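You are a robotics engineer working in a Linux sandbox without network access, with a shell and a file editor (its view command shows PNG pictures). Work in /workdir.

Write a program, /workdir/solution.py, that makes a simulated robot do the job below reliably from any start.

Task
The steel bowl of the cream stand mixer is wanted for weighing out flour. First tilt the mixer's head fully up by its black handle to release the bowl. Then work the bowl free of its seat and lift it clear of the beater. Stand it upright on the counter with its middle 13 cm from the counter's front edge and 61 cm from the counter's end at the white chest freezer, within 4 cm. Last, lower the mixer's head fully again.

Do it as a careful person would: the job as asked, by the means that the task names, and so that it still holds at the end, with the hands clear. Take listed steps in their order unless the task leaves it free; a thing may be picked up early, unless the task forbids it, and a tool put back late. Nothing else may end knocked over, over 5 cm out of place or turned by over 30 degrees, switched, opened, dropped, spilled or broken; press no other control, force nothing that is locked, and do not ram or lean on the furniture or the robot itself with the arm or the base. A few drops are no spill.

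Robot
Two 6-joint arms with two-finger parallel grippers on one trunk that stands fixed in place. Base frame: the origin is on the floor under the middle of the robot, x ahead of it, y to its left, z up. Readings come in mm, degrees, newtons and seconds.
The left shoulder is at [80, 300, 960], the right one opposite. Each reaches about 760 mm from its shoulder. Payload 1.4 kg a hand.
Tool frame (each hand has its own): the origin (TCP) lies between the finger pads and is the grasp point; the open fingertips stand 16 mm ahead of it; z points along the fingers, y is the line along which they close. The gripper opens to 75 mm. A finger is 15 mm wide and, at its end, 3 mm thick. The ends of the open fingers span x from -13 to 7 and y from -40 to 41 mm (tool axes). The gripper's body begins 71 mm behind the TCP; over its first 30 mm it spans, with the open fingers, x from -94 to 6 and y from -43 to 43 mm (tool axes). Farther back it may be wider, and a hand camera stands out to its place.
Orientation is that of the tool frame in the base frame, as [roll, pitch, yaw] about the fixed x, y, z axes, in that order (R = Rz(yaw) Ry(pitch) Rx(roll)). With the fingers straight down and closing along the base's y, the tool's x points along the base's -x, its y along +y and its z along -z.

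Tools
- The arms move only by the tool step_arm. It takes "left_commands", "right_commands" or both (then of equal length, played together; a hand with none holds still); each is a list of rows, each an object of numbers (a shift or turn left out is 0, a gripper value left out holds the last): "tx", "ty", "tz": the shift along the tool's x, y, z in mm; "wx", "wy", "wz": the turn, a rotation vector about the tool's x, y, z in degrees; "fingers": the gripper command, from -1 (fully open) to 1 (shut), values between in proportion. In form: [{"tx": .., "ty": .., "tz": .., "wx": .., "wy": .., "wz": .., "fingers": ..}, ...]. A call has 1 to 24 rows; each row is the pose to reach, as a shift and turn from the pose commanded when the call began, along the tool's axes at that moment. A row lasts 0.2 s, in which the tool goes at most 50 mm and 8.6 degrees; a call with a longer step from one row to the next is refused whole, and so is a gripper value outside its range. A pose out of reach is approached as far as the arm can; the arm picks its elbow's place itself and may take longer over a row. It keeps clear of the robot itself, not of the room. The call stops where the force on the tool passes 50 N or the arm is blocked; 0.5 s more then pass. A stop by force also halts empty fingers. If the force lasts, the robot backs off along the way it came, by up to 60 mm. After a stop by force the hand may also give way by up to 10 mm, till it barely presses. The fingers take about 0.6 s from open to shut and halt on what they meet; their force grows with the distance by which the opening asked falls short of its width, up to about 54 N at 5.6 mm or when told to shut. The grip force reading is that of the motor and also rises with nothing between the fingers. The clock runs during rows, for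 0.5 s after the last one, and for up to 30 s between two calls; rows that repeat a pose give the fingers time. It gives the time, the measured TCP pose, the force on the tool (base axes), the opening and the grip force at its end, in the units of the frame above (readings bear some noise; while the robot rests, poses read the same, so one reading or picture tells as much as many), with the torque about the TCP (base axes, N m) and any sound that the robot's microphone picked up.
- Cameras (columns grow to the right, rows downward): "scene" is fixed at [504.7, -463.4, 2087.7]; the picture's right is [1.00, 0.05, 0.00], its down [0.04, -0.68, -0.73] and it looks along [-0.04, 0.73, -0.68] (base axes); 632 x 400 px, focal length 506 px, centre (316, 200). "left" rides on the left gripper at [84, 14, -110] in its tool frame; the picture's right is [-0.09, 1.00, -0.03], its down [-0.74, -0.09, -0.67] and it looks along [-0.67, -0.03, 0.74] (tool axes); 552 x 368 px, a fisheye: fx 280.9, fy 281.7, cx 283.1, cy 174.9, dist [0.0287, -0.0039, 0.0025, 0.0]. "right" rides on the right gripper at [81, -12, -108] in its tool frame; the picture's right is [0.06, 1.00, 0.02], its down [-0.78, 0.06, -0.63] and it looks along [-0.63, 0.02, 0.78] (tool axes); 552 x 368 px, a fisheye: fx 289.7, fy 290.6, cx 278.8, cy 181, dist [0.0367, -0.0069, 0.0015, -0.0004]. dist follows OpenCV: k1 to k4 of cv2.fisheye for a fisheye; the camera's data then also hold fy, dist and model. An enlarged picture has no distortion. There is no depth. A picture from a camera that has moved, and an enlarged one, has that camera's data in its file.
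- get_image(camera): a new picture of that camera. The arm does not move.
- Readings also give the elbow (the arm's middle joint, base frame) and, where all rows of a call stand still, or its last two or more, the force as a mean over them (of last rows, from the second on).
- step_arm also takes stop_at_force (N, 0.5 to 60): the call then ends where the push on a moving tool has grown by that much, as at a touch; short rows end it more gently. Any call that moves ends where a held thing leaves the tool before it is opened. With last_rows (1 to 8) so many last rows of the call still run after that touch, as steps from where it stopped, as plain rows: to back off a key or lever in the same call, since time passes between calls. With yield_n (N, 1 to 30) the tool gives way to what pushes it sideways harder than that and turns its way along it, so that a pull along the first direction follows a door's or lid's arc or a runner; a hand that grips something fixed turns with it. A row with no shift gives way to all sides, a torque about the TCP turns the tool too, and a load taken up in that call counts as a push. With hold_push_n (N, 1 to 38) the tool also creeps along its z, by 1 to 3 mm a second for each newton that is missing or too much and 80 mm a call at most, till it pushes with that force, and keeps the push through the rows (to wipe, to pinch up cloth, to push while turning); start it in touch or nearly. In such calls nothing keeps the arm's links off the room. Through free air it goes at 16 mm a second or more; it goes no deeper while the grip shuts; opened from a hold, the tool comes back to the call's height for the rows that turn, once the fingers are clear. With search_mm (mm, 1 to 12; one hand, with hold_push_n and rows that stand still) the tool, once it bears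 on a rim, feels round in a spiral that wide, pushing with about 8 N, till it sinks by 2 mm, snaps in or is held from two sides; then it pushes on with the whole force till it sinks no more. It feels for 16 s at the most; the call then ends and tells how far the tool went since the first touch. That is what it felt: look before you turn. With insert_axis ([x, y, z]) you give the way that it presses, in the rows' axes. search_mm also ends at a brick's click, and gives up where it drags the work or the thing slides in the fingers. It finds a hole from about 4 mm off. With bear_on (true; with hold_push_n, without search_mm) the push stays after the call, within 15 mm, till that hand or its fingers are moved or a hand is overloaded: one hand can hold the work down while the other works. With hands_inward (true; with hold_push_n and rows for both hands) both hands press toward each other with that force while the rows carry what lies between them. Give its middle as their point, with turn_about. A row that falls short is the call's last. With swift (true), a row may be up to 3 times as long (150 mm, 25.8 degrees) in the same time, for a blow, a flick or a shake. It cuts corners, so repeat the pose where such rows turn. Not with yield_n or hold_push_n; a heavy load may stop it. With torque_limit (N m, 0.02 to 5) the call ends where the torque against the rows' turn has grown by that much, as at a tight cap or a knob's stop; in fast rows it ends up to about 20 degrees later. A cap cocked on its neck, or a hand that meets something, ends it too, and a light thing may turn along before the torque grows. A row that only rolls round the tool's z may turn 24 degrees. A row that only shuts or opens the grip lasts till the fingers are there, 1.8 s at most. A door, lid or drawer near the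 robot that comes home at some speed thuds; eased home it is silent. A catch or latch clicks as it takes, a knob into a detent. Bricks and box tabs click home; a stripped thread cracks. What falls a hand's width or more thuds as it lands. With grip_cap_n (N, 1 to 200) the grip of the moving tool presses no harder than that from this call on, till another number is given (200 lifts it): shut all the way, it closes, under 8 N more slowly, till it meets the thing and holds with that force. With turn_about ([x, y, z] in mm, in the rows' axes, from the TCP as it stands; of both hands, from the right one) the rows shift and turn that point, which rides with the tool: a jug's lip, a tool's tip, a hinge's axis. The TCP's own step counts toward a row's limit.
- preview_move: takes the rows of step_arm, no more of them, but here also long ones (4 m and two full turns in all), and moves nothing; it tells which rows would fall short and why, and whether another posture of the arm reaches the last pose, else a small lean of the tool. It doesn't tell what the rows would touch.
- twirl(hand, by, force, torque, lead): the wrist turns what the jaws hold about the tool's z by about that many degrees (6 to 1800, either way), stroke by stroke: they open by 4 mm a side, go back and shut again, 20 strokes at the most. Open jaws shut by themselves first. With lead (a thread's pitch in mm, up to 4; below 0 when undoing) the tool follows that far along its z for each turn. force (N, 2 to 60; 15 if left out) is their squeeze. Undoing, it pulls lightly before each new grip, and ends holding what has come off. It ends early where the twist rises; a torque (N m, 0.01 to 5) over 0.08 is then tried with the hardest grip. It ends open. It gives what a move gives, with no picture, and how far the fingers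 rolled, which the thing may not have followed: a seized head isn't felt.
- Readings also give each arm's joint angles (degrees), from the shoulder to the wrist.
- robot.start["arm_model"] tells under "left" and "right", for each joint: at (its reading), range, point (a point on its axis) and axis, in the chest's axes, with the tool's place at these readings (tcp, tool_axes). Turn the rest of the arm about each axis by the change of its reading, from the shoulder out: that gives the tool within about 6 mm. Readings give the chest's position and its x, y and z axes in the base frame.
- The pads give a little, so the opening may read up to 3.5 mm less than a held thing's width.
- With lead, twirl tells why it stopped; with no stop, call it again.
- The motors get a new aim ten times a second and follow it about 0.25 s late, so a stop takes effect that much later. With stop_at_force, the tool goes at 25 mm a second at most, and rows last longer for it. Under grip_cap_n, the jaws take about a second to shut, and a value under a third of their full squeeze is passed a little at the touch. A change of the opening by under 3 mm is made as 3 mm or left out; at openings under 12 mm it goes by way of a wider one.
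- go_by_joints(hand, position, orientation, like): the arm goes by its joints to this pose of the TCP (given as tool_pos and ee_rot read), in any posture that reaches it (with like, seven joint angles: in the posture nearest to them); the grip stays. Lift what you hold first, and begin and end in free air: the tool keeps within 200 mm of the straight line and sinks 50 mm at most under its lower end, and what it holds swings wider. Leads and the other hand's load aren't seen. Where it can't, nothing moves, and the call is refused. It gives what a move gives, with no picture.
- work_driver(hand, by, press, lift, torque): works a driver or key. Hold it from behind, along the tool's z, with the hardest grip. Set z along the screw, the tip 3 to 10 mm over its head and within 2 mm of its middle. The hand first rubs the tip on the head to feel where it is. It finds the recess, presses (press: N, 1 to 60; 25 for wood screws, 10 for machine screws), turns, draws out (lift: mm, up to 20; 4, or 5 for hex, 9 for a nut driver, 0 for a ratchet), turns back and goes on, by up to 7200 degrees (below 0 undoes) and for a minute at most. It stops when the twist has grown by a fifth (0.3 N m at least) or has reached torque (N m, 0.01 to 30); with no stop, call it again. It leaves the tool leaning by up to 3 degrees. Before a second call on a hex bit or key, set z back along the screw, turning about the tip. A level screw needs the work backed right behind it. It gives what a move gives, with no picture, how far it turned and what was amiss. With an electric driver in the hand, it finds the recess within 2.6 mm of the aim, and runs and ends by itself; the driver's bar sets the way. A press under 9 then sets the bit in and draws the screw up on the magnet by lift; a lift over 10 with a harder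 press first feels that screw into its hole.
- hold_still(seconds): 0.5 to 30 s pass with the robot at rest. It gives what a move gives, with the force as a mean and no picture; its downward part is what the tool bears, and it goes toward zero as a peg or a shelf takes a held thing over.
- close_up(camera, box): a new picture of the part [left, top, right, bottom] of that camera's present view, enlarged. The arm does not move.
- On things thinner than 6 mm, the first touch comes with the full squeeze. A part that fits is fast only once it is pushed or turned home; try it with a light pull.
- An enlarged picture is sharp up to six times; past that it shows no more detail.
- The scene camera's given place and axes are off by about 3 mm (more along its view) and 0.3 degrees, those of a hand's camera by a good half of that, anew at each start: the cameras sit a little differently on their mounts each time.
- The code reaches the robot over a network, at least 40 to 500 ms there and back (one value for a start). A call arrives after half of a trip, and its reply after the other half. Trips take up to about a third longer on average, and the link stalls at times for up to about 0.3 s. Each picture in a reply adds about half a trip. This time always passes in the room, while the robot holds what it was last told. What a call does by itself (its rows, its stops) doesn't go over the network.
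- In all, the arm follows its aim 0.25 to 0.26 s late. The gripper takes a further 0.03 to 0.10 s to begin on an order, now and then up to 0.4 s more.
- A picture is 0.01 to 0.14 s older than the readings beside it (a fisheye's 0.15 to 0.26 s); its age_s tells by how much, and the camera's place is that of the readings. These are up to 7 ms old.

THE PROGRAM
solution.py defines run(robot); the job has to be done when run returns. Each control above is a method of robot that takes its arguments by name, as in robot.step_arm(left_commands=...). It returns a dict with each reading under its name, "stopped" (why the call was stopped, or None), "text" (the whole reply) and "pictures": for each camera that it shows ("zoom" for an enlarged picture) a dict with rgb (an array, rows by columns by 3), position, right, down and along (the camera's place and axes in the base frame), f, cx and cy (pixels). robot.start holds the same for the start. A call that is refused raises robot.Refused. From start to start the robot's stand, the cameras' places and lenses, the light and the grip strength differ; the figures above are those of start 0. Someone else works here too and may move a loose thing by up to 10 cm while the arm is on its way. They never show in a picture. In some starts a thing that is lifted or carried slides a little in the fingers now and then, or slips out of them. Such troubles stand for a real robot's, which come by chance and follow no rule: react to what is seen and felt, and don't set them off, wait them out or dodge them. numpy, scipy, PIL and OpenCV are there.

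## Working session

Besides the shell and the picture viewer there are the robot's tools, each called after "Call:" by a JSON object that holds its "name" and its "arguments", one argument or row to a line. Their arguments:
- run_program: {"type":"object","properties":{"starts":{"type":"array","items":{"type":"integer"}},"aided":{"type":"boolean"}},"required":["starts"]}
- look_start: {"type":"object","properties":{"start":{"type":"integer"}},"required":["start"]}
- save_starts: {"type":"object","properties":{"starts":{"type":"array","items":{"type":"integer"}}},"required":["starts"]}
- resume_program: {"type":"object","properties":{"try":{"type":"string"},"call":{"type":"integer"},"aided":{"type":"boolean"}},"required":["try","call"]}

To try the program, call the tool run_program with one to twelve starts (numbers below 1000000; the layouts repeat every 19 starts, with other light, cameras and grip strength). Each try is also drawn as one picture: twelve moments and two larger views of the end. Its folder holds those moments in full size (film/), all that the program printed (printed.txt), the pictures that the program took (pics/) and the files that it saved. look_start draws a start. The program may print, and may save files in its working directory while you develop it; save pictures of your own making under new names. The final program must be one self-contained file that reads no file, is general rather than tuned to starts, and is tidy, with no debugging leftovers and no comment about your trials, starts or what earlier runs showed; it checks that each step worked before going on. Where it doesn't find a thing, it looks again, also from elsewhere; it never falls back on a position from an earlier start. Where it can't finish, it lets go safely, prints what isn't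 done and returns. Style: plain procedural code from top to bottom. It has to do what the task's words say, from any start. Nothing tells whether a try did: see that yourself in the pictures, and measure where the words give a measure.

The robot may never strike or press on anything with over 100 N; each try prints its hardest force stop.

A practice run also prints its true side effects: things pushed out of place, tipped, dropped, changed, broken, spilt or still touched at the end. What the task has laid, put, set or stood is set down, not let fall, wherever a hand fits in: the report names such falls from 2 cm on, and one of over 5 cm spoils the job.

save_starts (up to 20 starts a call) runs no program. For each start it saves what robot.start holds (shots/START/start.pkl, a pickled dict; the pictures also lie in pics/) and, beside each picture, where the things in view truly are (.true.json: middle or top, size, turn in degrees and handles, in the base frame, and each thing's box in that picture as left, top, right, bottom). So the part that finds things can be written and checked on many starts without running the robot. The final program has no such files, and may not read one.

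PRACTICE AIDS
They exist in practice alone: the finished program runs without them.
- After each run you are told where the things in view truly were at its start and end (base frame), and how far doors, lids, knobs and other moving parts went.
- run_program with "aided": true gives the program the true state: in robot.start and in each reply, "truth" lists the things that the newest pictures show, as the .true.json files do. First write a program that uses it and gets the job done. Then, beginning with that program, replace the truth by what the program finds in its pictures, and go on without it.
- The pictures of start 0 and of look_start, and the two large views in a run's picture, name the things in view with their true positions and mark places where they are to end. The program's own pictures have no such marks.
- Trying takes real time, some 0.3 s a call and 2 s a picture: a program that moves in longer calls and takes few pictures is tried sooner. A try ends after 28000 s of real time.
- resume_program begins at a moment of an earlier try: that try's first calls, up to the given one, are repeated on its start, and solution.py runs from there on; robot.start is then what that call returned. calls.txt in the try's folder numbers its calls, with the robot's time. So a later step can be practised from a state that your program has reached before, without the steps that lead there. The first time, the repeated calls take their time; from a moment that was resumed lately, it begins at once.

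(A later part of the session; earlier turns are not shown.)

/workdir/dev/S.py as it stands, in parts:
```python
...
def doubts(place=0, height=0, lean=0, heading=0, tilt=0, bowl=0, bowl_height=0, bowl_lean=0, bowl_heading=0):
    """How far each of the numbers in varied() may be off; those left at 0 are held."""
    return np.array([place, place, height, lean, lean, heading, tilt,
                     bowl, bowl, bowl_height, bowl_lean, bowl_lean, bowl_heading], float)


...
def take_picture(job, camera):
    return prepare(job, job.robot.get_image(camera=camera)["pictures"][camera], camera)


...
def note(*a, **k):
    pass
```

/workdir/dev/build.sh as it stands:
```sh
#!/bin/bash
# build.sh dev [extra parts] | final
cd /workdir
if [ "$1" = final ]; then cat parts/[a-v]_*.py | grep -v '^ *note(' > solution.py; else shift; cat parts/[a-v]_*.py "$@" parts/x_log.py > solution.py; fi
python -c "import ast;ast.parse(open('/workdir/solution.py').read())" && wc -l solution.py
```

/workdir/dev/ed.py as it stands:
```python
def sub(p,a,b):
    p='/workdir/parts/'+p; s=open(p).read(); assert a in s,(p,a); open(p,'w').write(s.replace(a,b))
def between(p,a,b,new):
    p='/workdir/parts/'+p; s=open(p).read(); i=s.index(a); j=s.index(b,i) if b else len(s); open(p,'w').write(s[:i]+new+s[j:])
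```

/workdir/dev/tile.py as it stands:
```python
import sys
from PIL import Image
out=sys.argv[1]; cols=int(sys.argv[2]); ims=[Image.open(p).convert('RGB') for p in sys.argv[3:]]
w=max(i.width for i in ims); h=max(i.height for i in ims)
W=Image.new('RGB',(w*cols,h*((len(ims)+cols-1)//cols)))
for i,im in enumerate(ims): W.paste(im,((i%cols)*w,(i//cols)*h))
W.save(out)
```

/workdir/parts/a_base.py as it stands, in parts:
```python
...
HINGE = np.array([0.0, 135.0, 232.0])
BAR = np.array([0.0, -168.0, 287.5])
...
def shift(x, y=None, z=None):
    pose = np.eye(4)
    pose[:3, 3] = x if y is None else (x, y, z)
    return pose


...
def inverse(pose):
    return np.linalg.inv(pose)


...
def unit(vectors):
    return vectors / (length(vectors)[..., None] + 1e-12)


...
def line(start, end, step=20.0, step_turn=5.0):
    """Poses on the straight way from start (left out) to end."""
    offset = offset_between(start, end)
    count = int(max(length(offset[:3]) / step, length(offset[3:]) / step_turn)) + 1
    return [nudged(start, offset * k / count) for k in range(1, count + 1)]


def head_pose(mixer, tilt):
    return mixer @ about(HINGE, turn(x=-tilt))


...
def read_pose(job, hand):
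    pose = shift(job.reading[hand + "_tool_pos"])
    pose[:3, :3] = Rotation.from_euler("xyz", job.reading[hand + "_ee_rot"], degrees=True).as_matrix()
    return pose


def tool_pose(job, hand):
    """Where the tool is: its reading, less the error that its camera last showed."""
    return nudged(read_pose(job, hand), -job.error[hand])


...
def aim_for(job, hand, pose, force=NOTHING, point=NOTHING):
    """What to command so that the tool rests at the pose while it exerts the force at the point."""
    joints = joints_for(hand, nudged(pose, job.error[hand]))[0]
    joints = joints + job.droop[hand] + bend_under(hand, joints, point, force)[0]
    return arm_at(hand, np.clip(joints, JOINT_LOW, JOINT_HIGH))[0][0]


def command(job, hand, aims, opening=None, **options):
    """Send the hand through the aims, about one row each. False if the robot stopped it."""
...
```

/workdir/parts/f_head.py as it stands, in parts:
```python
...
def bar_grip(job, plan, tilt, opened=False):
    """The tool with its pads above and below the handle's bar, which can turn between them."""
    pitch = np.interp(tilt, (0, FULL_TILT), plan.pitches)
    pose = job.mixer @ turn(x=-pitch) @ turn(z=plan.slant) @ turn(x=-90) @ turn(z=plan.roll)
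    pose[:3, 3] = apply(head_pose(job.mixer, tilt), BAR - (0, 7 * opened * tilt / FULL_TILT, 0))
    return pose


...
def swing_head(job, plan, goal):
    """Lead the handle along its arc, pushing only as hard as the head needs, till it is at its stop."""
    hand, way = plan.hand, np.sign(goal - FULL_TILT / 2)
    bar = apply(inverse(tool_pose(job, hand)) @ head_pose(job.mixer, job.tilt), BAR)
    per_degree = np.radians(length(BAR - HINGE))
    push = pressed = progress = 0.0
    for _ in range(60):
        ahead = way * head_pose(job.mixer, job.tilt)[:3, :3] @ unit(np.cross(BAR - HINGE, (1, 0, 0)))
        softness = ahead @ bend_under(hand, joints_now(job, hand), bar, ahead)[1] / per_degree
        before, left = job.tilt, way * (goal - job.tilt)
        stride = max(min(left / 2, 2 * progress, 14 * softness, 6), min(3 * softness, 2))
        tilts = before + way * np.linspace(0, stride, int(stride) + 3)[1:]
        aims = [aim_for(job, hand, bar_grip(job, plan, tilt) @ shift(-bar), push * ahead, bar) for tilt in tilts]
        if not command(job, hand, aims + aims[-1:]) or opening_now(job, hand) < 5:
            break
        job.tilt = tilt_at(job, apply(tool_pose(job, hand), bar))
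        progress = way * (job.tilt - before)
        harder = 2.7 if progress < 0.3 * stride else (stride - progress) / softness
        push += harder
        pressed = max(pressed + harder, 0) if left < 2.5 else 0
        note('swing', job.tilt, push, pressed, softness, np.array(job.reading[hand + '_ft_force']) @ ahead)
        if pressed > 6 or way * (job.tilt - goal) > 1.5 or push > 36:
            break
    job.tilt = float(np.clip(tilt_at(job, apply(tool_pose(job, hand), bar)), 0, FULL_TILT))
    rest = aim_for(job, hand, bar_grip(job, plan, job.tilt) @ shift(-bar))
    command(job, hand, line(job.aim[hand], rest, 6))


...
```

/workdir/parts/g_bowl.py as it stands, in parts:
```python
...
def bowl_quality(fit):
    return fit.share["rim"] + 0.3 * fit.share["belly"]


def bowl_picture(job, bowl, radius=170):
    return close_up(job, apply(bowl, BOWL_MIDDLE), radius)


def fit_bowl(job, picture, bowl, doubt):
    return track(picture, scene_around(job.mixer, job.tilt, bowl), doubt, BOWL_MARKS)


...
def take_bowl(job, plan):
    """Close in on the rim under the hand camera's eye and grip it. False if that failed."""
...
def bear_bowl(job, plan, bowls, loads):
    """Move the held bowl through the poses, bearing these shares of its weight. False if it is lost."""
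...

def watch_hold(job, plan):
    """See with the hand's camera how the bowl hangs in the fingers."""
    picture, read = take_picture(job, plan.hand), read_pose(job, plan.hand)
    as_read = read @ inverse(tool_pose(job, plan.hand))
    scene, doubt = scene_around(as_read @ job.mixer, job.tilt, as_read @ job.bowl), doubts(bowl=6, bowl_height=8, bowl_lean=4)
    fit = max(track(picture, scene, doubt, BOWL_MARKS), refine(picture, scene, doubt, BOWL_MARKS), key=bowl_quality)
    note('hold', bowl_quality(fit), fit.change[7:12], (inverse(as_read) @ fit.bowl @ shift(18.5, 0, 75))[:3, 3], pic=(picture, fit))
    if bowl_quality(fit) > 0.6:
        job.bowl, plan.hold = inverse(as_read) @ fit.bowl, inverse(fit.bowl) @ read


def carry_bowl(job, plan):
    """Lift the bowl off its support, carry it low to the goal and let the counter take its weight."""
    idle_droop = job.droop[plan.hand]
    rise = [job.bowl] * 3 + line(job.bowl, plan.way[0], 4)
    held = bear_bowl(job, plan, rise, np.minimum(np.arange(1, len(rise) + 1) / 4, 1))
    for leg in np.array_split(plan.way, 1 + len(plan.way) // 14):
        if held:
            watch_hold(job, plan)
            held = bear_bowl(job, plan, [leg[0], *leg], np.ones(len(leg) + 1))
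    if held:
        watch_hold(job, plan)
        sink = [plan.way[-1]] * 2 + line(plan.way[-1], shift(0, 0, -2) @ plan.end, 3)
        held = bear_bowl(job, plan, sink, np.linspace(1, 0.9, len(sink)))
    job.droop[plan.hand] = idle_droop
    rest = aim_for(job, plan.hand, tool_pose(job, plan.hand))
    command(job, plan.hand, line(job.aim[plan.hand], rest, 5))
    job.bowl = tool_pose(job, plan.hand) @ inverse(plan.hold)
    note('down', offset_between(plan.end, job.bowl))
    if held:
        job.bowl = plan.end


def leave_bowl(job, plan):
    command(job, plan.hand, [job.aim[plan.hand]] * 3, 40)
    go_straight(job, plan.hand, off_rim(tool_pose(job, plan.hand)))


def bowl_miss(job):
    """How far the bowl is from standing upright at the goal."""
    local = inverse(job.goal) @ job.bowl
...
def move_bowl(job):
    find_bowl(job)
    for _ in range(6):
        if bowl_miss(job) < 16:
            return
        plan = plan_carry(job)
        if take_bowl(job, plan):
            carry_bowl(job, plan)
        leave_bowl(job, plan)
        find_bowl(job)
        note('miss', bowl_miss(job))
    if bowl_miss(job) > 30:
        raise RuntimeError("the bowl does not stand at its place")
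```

Call:
{"name": "run_program", "arguments": {
  "starts": [14,18,26,13],
  "aided": true
}}

```text
start 14: the program ran to its end; ended at 202 s after 100 calls; force stops 0; side effects: none; picture: runs/011_start14/film.png
truly, at the start (base frame, mm): stand mixer head middle [370.0, 734.0, 1174.0], turned to -0.0 degrees (shut 0.0, open 50.0); mixer bowl middle [306.0, 645.0, 1004.0], turned -42.0 degrees; pantry counter top [533.0, 236.0, 888.0], turned -46.0 degrees; blender speed dial middle [493.0, 546.0, 973.0], turned to 0.0 degrees (shut 0.0, open 120.0); first twine drawer middle [631.0, 311.0, 728.0], slid to 0.0 (shut 0.0, open 407.0); sponge middle [701.0, 433.0, 904.0]
truly, at the end (base frame, mm): stand mixer head middle [370.0, 734.0, 1174.0], turned to -0.0 degrees (shut 0.0, open 50.0); mixer bowl middle [449.0, 373.0, 963.0], turned -63.0 degrees; pantry counter top [533.0, 236.0, 888.0], turned -46.0 degrees; empty can middle [331.0, -789.0, 899.0], turned 172.0 degrees; blender speed dial middle [493.0, 546.0, 973.0], turned to 0.0 degrees (shut 0.0, open 120.0)
truly, parts that move: stand mixer head turns from 0 (shut) to 50 (open) degrees: -0 at the start, -0 to 50 on the way, -0 at the end; blender speed dial turns from 0 (shut) to 120 (open) degrees: 0 at the start, 0 to 0 on the way, 0 at the end; first twine drawer slides from 0 (shut) to 407 (open) mm: 0 at the start, 0 to 0 on the way, 0 at the end; stand mixer beater turns from 0 (shut) to 180 (open) degrees: 0 at the start, 0 to 0 on the way, 0 at the end; blender drive turns from 0 (shut) to 180 (open) degrees: -0 at the start, -0 to -0 on the way, -0 at the end; flour drawer slides from 0 (shut) to 407 (open) mm: 0 at the start, 0 to 0 on the way, 0 at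 the end; stand mixer speed dial turns from 0 (shut) to 120 (open) degrees: 0 at the start, 0 to 0 on the way, 0 at the end

start 18: the program ran to its end; ended at 208 s after 106 calls; force stops 0; side effects: none; picture: runs/011_start18/film.png
truly, at the start (base frame, mm): stand mixer head middle [653.0, -118.0, 1162.0], turned to -0.0 degrees (shut 0.0, open 50.0); mixer bowl middle [548.0, -131.0, 992.0], turned -93.0 degrees; pantry counter top [372.0, -560.0, 877.0], turned -96.0 degrees; sponge middle [593.0, -555.0, 893.0]; first twine drawer middle [491.0, -589.0, 716.0], slid to 0.0 (shut 0.0, open 407.0)
truly, at the end (base frame, mm): stand mixer head middle [653.0, -118.0, 1162.0], turned to -0.0 degrees (shut 0.0, open 50.0); mixer bowl middle [426.0, -386.0, 952.0], turned -93.0 degrees; pantry counter top [372.0, -560.0, 877.0], turned -96.0 degrees
truly, parts that move: stand mixer head turns from 0 (shut) to 50 (open) degrees: -0 at the start, -0 to 50 on the way, -0 at the end; first twine drawer slides from 0 (shut) to 407 (open) mm: 0 at the start, 0 to 0 on the way, 0 at the end; stand mixer beater turns from 0 (shut) to 180 (open) degrees: 0 at the start, 0 to 0 on the way, 0 at the end; blender speed dial turns from 0 (shut) to 120 (open) degrees: 0 at the start, 0 to 0 on the way, 0 at the end; zinnia seed drawer slides from 0 (shut) to 139 (open) mm: 27.3 at the start, 27.3 to 27.3 on the way, 27.3 at the end; dill seed drawer slides from 0 (shut) to 139 (open) mm: 0 at the start, 0 to 0 on the way, 0 at the end; carrot seed drawer slides from 0 (shut) to 139 (open) mm: 0 at the start, 0 to 0 on the way, 0 at the end; stand mixer speed dial turns from 0 (shut) to 120 (open) degrees: 0 at the start, 0 to 0 on the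 way, 0 at the end

start 26: the program ran to its end; ended at 247 s after 134 calls; force stops 0; side effects: none; picture: runs/011_start26/film.png
truly, at the start (base frame, mm): stand mixer head middle [659.0, 439.0, 1175.0], turned to -0.0 degrees (shut 0.0, open 50.0); mixer bowl middle [535.0, 425.0, 1005.0], turned -95.0 degrees; pantry counter top [419.0, -26.0, 889.0], turned -91.0 degrees; stand mixer beater middle [578.0, 441.0, 1020.0], turned to 0.0 degrees (shut 0.0, open 180.0); floor cloth middle [499.0, -529.0, 890.0], its own corners [[347.0, -367.0, 890.0], [339.0, -669.0, 890.0], [642.0, -684.0, 890.0], [651.0, -382.0, 892.0]], 100% lying open; blender speed dial middle [611.0, 220.0, 974.0], turned to 0.0 degrees (shut 0.0, open 120.0); sponge middle [599.0, 44.0, 905.0]; blender middle [704.0, 218.0, 964.0], turned -91.0 degrees; flour drawer middle [556.0, 473.0, 753.0], slid to 0.0 (shut 0.0, open 407.0); blender jug middle [703.0, 193.0, 1142.0], turned -91.0 degrees; stand mixer middle [648.0, 439.0, 1001.0], turned -91.0 degrees; grocery drawer middle [535.0, -560.0, 753.0], slid to 0.0 (shut 0.0, open 407.0)
truly, at the end (base frame, mm): stand mixer head middle [659.0, 439.0, 1175.0], turned to -0.0 degrees (shut 0.0, open 50.0); mixer bowl middle [452.0, 132.0, 964.0], turned -93.0 degrees; pantry counter top [419.0, -26.0, 889.0], turned -91.0 degrees; floor cloth middle [499.0, -529.0, 890.0], its own corners [[347.0, -367.0, 890.0], [339.0, -669.0, 890.0], [642.0, -684.0, 890.0], [651.0, -382.0, 892.0]], 100% lying open; stand mixer beater middle [578.0, 441.0, 1020.0], turned to 0.0 degrees (shut 0.0, open 180.0); grocery drawer middle [535.0, -560.0, 753.0], slid to 0.0 (shut 0.0, open 407.0); flour drawer middle [556.0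, 473.0, 753.0], slid to 0.0 (shut 0.0, open 407.0)
truly, parts that move: stand mixer head turns from 0 (shut) to 50 (open) degrees: -0 at the start, -0 to 50 on the way, -0 at the end; stand mixer beater turns from 0 (shut) to 180 (open) degrees: 0 at the start, 0 to 0 on the way, 0 at the end; blender speed dial turns from 0 (shut) to 120 (open) degrees: 0 at the start, 0 to 0 on the way, 0 at the end; flour drawer slides from 0 (shut) to 407 (open) mm: 0 at the start, 0 to 0 on the way, 0 at the end; grocery drawer slides from 0 (shut) to 407 (open) mm: 0 at the start, 0 to 0 on the way, 0 at the end; blender drive turns from 0 (shut) to 180 (open) degrees: -0 at the start, -0 to -0 on the way, -0 at the end; stand mixer speed dial turns from 0 (shut) to 120 (open) degrees: 0 at the start, 0 to 0 on the way, 0 at the end; first twine drawer slides from 0 (shut) to 407 (open) mm: 0 at the start, 0 to 0 on the way, 0 at the end

start 13: the program ran to its end; ended at 190 s after 100 calls; force stops 0; side effects: none; picture: runs/011_start13/film.png
truly, at the start (base frame, mm): 
truly, at the end (base frame, mm): stand mixer head middle [418.0, 728.0, 1172.0], turned to -0.0 degrees (shut 0.0, open 50.0); mixer bowl middle [504.0, 371.0, 962.0], turned -52.0 degrees; pantry counter top [584.0, 232.0, 887.0], turned -45.0 degrees; stand mixer beater middle [361.0, 671.0, 1018.0], turned to 0.0 degrees (shut 0.0, open 180.0); flour drawer middle [296.0, 652.0, 751.0], slid to 37.0 (shut 0.0, open 407.0)
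truly, parts that move: stand mixer head turns from 0 (shut) to 50 (open) degrees: -0 at the start, -0 to 50 on the way, -0 at the end; blender speed dial turns from 0 (shut) to 120 (open) degrees: 0 at the start, 0 to 0 on the way, 0 at the end; stand mixer beater turns from 0 (shut) to 180 (open) degrees: 0 at the start, 0 to 0 on the way, 0 at the end; blender drive turns from 0 (shut) to 180 (open) degrees: -0 at the start, -0 to -0 on the way, -0 at the end; flour drawer slides from 0 (shut) to 407 (open) mm: 37 at the start, 37 to 37 on the way, 37 at the end; stand mixer speed dial turns from 0 (shut) to 120 (open) degrees: 0 at the start, 0 to 0 on the way, 0 at the end; first twine drawer slides from 0 (shut) to 407 (open) mm: 73.4 at the start, 73.4 to 73.4 on the way, 73.4 at the end; tomato seed drawer slides from 0 (shut) to 139 (open) mm: 0 at the start, 0 to 0 on the way, 0 at the end
```

```bash
cd /workdir && python dev/rs.py 011; for s in 14 18 26; do echo $s $(grep -E " front| end" runs/011_start$s/notes.txt | cut -d'|' -f1); done; grep swing runs/011_start14/notes.txt | awk '{printf "%d:%.0f ", $3, $4}'; echo; grep -E "carry|bear|hold|down|shut|miss" runs/011_start26/notes.txt | sed 's/head [-0-9.]* //' | cut -c1-140; grep -hE "hold|down" runs/011_start14/notes.txt | sed 's/head [-0-9.]* //'; python dev/tile.py dev/t.png 2 $(ls runs/011_start26/*hold.jpg | head -2) $(ls runs/011_start14/*hold.jpg | tail -1) $(ls runs/011_start18/*hand.jpg | head -1)
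```

```text
13 true miss 14/5 mixmove 0 btilt 2 goal [[295.0, -184.0]] q 2.54 finds 1 plans 2/1 shut 10.8 5.7 10.9 push 14.3 bq 1.07 miss 13.8 []
14 true miss 14/5 mixmove 0 btilt 3 goal [[299.0, -184.0]] q 2.4 finds 1 plans 2/1 shut 10.8 3.2 10.8 push 21.6 bq 0.96 miss 6.7 []
18 true miss 12/29 mixmove 0 btilt 3 goal [[292.0, -181.0]] q 2.38 finds 1 plans 2/1 shut 10.8 5.9 11.0 push 16.5 bq 0.26 miss 11.5 []
26 true miss 15/13 mixmove 0 btilt 7 goal [[295.0, -191.0]] q 2.59 finds 1 plans 2/2 shut 10.8 4.2 3.0 10.8 push 15.8 bq 0.94 miss 19.1 5.1 []
14 4 front 393 [-314 -0.00] 4 end 0.00 None 10 front 55.5 [-362 -11.2] 10 end 451 -311
18 4 front 476 [-313 0.40] 4 end 238 -335 9 front 357 [-311 0.00] 9 end 348 -319
26 4 front 40.3 [-249 3.2] 4 end 251 -311 9 front 205 [-315 -1.20] 9 end 377 -311 12 front 86.6 [-320 -1.60] 12 end 304 -309 15 front 198 [-314 -0.40] 15 end 315 -301
0:3 0:5 0:8 0:11 0:14 0:16 0:19 1:22 8:19 17:16 26:14 33:13 40:11 46:9 49:6 49:9 49:12 49:15 49:3 49:5 48:8 48:10 48:12 47:12 44:11 39:10 33:9 26:8 20:8 14:7 8:7 1:6 0:6 0:8 0:11 -1:12 
31 shut 10.8 || bowl [535, 425, 1005] 0
55 carry left [50.0 -140 -1.00 -10.0 13.2] || bowl [535, 425, 1005] 0
62 shut 4.2 || bowl [543, 425, 1006] 2
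64 bear [-0.04 -1.31 1.77 -0.28 0.09 0.23] [0.01 0.33 -0.96 -0.01 0.16 -0.01] 4.4 None || bowl [537, 423, 1022] 0
65 hold 1.12 [1.16 -0.77 1.68 -1.10 1.40] [530 416 1022] || bowl [537, 423, 1022] 0
68 bear [-2.51 0.51 -1.61 0.05 0.28 0.30] [0.10 -0.61 0.72 -1.25 0.43 0.12] 3.8 None || bowl [447, 294, 1016] 4
69 hold 1.13 [0.87 -0.39 3.6 2.86 -1.41] [440 287 1020] || bowl [447, 294, 1016] 4
71 bear [-0.76 -0.37 -0.20 -0.07 0.10 0.07] [-0.09 0.84 -0.68 -0.82 0.52 0.14] 3.2 None || bowl [455, 139, 973] 5
72 hold 0.95 [0.76 -0.51 0.30 1.66 -0.54] [445 135 977] || bowl [455, 139, 973] 5
73 bear [14.2 -3.1 12.3 -0.33 -2.21 0.28] [-0.09 0.84 -0.68 -0.82 0.52 0.14] 3.2 None || bowl [466, 135, 968] 7
74 down [13.4 -1.70 8.6 -0.11 -1.96 0.43] || bowl [466, 135, 968] 7
77 miss 19.1 || bowl [467, 136, 964] 0
77 carry left [50.0 -60.0 1.00 0.00 16.0] || bowl [467, 136, 964] 0
85 shut 3.0 || bowl [466, 132, 964] 0
88 bear [-1.33 1.14 2.00 0.11 0.13 0.05] [0.13 0.67 -0.74 -0.52 0.19 0.24] 3.0 None || bowl [463, 132, 981] 1
89 hold 0.94 [-1.01 -0.49 2.07 -1.20 0.33] [462 129 982] || bowl [463, 132, 981] 1
91 bear [-0.60 -0.18 -0.65 0.08 0.18 0.09] [-0.14 0.49 -0.77 -1.02 0.03 0.14] 3.0 None || bowl [446, 135, 977] 1
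92 hold 1.02 [2.20 0.57 -4.3 2.78 4.0] [443 137 972] || bowl [446, 135, 977] 1
93 bear [2.60 -0.26 2.56 0.16 0.11 0.27] [-0.14 0.49 -0.77 -1.02 0.03 0.14] 3.0 None || bowl [452, 131, 967] 4
94 down [-1.22 1.14 -1.22 0.31 0.68 0.47] || bowl [451, 132, 967] 4
97 miss 5.1 || bowl [452, 132, 964] 0
107 shut 10.8 || bowl [452, 132, 964] 0
53 hold 1.03 [2.28 0.96 -0.83 -3.3 0.75] [310 644 1017] || bowl [303, 649, 1017] 1
55 hold 0.98 [0.64 1.76 -0.30 -0.18 0.01] [340 478 1021] || bowl [338, 478, 1026] 3
58 hold 0.96 [0.59 1.50 -0.27 0.09 0.09] [446 380 979] || bowl [447, 373, 986] 3
60 down [-4.9 0.79 -7.5 -0.09 1.63 0.01] || bowl [445, 372, 965] 2
```

View /workdir/dev/t.png

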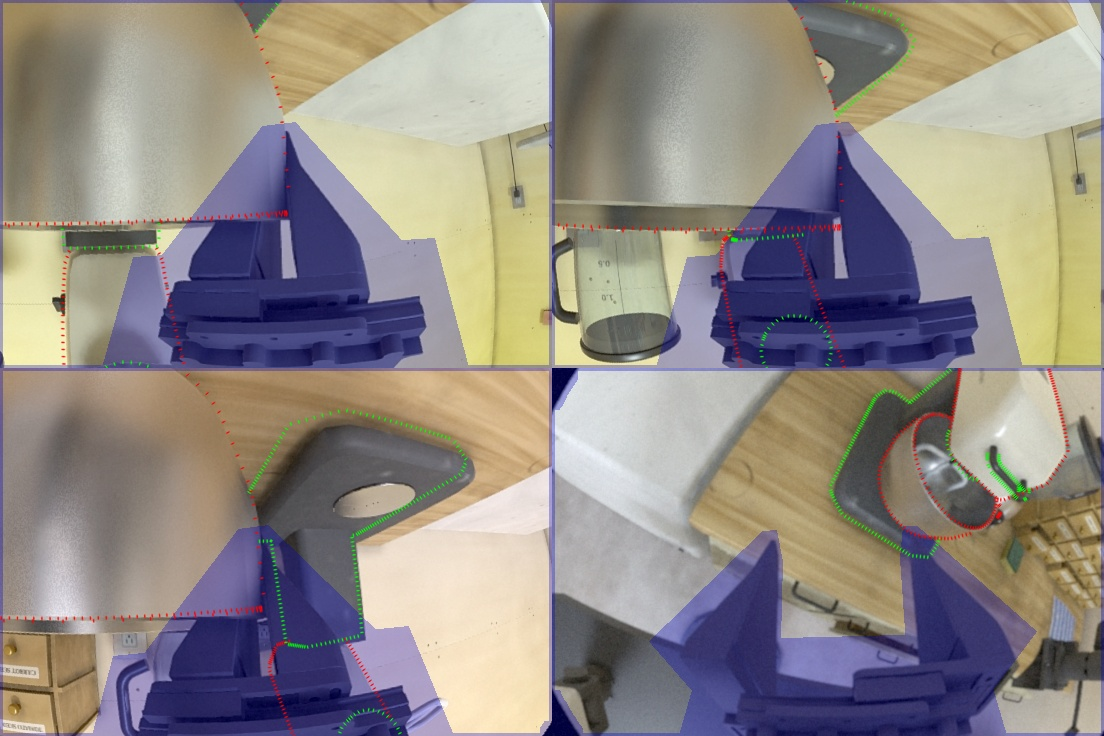

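```bash
cd /workdir && grep -hE "carry|hold|down|bowl [01]\.|miss" runs/011_start18/notes.txt runs/011_start13/notes.txt| sed 's/head [-0-9.]* //' | cut -c1-140; cd dev; python - <<'EOF'
from ed import *
between('g_bowl.py','def watch_hold','def leave_bowl','''def watch_hold(job, plan):
    """See how the bowl hangs in the fingers: its height by the hand's camera, the rest from above."""
    above, near = bowl_picture(job, job.bowl), take_picture(job, plan.hand)
    fit = fit_bowl(job, above, job.bowl, doubts(bowl=8, bowl_height=5, bowl_lean=4))
    as_read = read_pose(job, plan.hand) @ inverse(tool_pose(job, plan.hand))
    close = fit_bowl(job, near, as_read @ fit.bowl, doubts(bowl=5, bowl_height=8))
    note('hold', bowl_quality(fit), fit.change[7:12], bowl_quality(close), close.change[7:10], pic=(near, close))
    if bowl_quality(close) > 0.6:
        fit = fit_bowl(job, above, inverse(as_read) @ close.bowl, doubts(bowl=5, bowl_height=1, bowl_lean=2))
    note('held', bowl_quality(fit), (fit.bowl @ shift(18.5, 0, 75))[:3, 3])
    if bowl_quality(fit) > 0.7:
        job.bowl, plan.hold = fit.bowl, inverse(fit.bowl) @ tool_pose(job, plan.hand)


def set_down(job, plan):
    """Lower the bowl, then ease off until the hand sinks no more: the counter bears it."""
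    sink = [plan.way[-1]] * 2 + line(plan.way[-1], shift(0, 0, 3) @ plan.end, 3)
    if not bear_bowl(job, plan, sink, np.linspace(1, 0.95, len(sink))):
        return False
    job.droop[plan.hand], load = plan.idle_droop, 0.9
    for _ in range(4):
        height = job.bowl[2, 3]
        standing = shift(0, 0, height - plan.end[2, 3]) @ plan.end
        if not bear_bowl(job, plan, [standing] * 6, np.linspace(load, 0, 6)):
            return False
        load = 0
        if job.bowl[2, 3] > height - 4:
            break
    return True


def carry_bowl(job, plan):
    """Lift the bowl off its support, carry it low to the goal and stand it there. False if it was lost."""
    plan.idle_droop = job.droop[plan.hand]
    rise = [job.bowl] * 3 + line(job.bowl, plan.way[0], 4)
    if not bear_bowl(job, plan, rise, np.minimum(np.arange(1, len(rise) + 1) / 4, 1)):
        return False
    for leg in np.array_split(plan.way, 1 + len(plan.way) // 16):
        watch_hold(job, plan)
        if not bear_bowl(job, plan, [leg[0], *leg], np.ones(len(leg) + 1)):
            return False
    watch_hold(job, plan)
    return set_down(job, plan)


''')
sub('g_bowl.py','''    command(job, plan.hand, [job.aim[plan.hand]] * 3, 40)
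''','''    command(job, plan.hand, [aim_for(job, plan.hand, tool_pose(job, plan.hand))] * 3, 40)
''')
sub('g_bowl.py','''        if take_bowl(job, plan):
            carry_bowl(job, plan)
''','''        if take_bowl(job, plan) and carry_bowl(job, plan):
            job.bowl = plan.end
''')
sub('f_head.py','''        aims = [aim_for(job, hand, bar_grip(job, plan, tilt) @ shift(-bar), push * ahead, bar) for tilt in tilts]
''','''        # A pull away from the hinge keeps a hard lift from rocking the mixer backward.
        force = push * ahead + 0.4 * max(way * push - 12, 0) * axes @ unit(BAR - HINGE)
        aims = [aim_for(job, hand, bar_grip(job, plan, tilt) @ shift(-bar), force, bar) for tilt in tilts]
''')
sub('f_head.py','''        ahead = way * head_pose(job.mixer, job.tilt)[:3, :3] @ unit(np.cross(BAR - HINGE, (1, 0, 0)))
''','''        axes = head_pose(job.mixer, job.tilt)[:3, :3]
        ahead = way * axes @ unit(np.cross(BAR - HINGE, (1, 0, 0)))
''')
EOF
./build.sh dev; rm -rf ck/v2; cp -r ../parts ck/v2
```

```text
44 bowl 1.24 [-0.41 0.39 -0.67 0.71 0.25] || bowl [548, -131, 992] 0
44 carry right [35.0 -30.0 1.00 0.00 10.2] || bowl [548, -131, 992] 0
58 hold 0.26 [-1.67 -2.26 0.98 -0.98 0.75] [540 -136 999] || bowl [544, -131, 1003] 2
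60 hold 0.32 [-2.08 -2.50 1.39 -0.46 0.83] [423 -258 1003] || bowl [425, -250, 1006] 1
63 hold 0.28 [-1.23 -1.96 0.21 -0.57 1.63] [418 -402 961] || bowl [422, -386, 963] 2
65 down [3.5 -6.3 4.2 -1.25 -0.10 0.14] || bowl [426, -388, 952] 1
68 bowl 1.25 [-2.86 10.3 -0.36 0.14 0.55] || bowl [426, -386, 952] 0
68 miss 11.5 || bowl [426, -386, 952] 0
41 bowl 1.24 [-0.38 -0.68 0.70 0.30 -0.05] || bowl [356, 638, 1002] 0
41 carry left [45.0 -30.0 1.00 0.00 3.4] || bowl [356, 638, 1002] 0
52 hold 1.07 [0.38 0.93 -0.82 -0.47 -0.98] [360 646 1017] || bowl [363, 638, 1011] 2
55 hold 1.13 [0.29 -0.56 -0.60 0.74 0.90] [383 480 1017] || bowl [388, 469, 1014] 1
58 hold 1.13 [0.24 1.65 -1.55 -1.61 -0.52] [497 382 976] || bowl [388, 469, 1014] 1
60 down [5.1 1.04 3.5 0.26 -0.71 0.19] || bowl [388, 469, 1014] 1
63 bowl 1.20 [14.7 -3.3 -0.24 -0.00 0.51] || bowl [388, 469, 1014] 1
63 miss 13.8 || bowl [388, 469, 1014] 1
1227 solution.py
```

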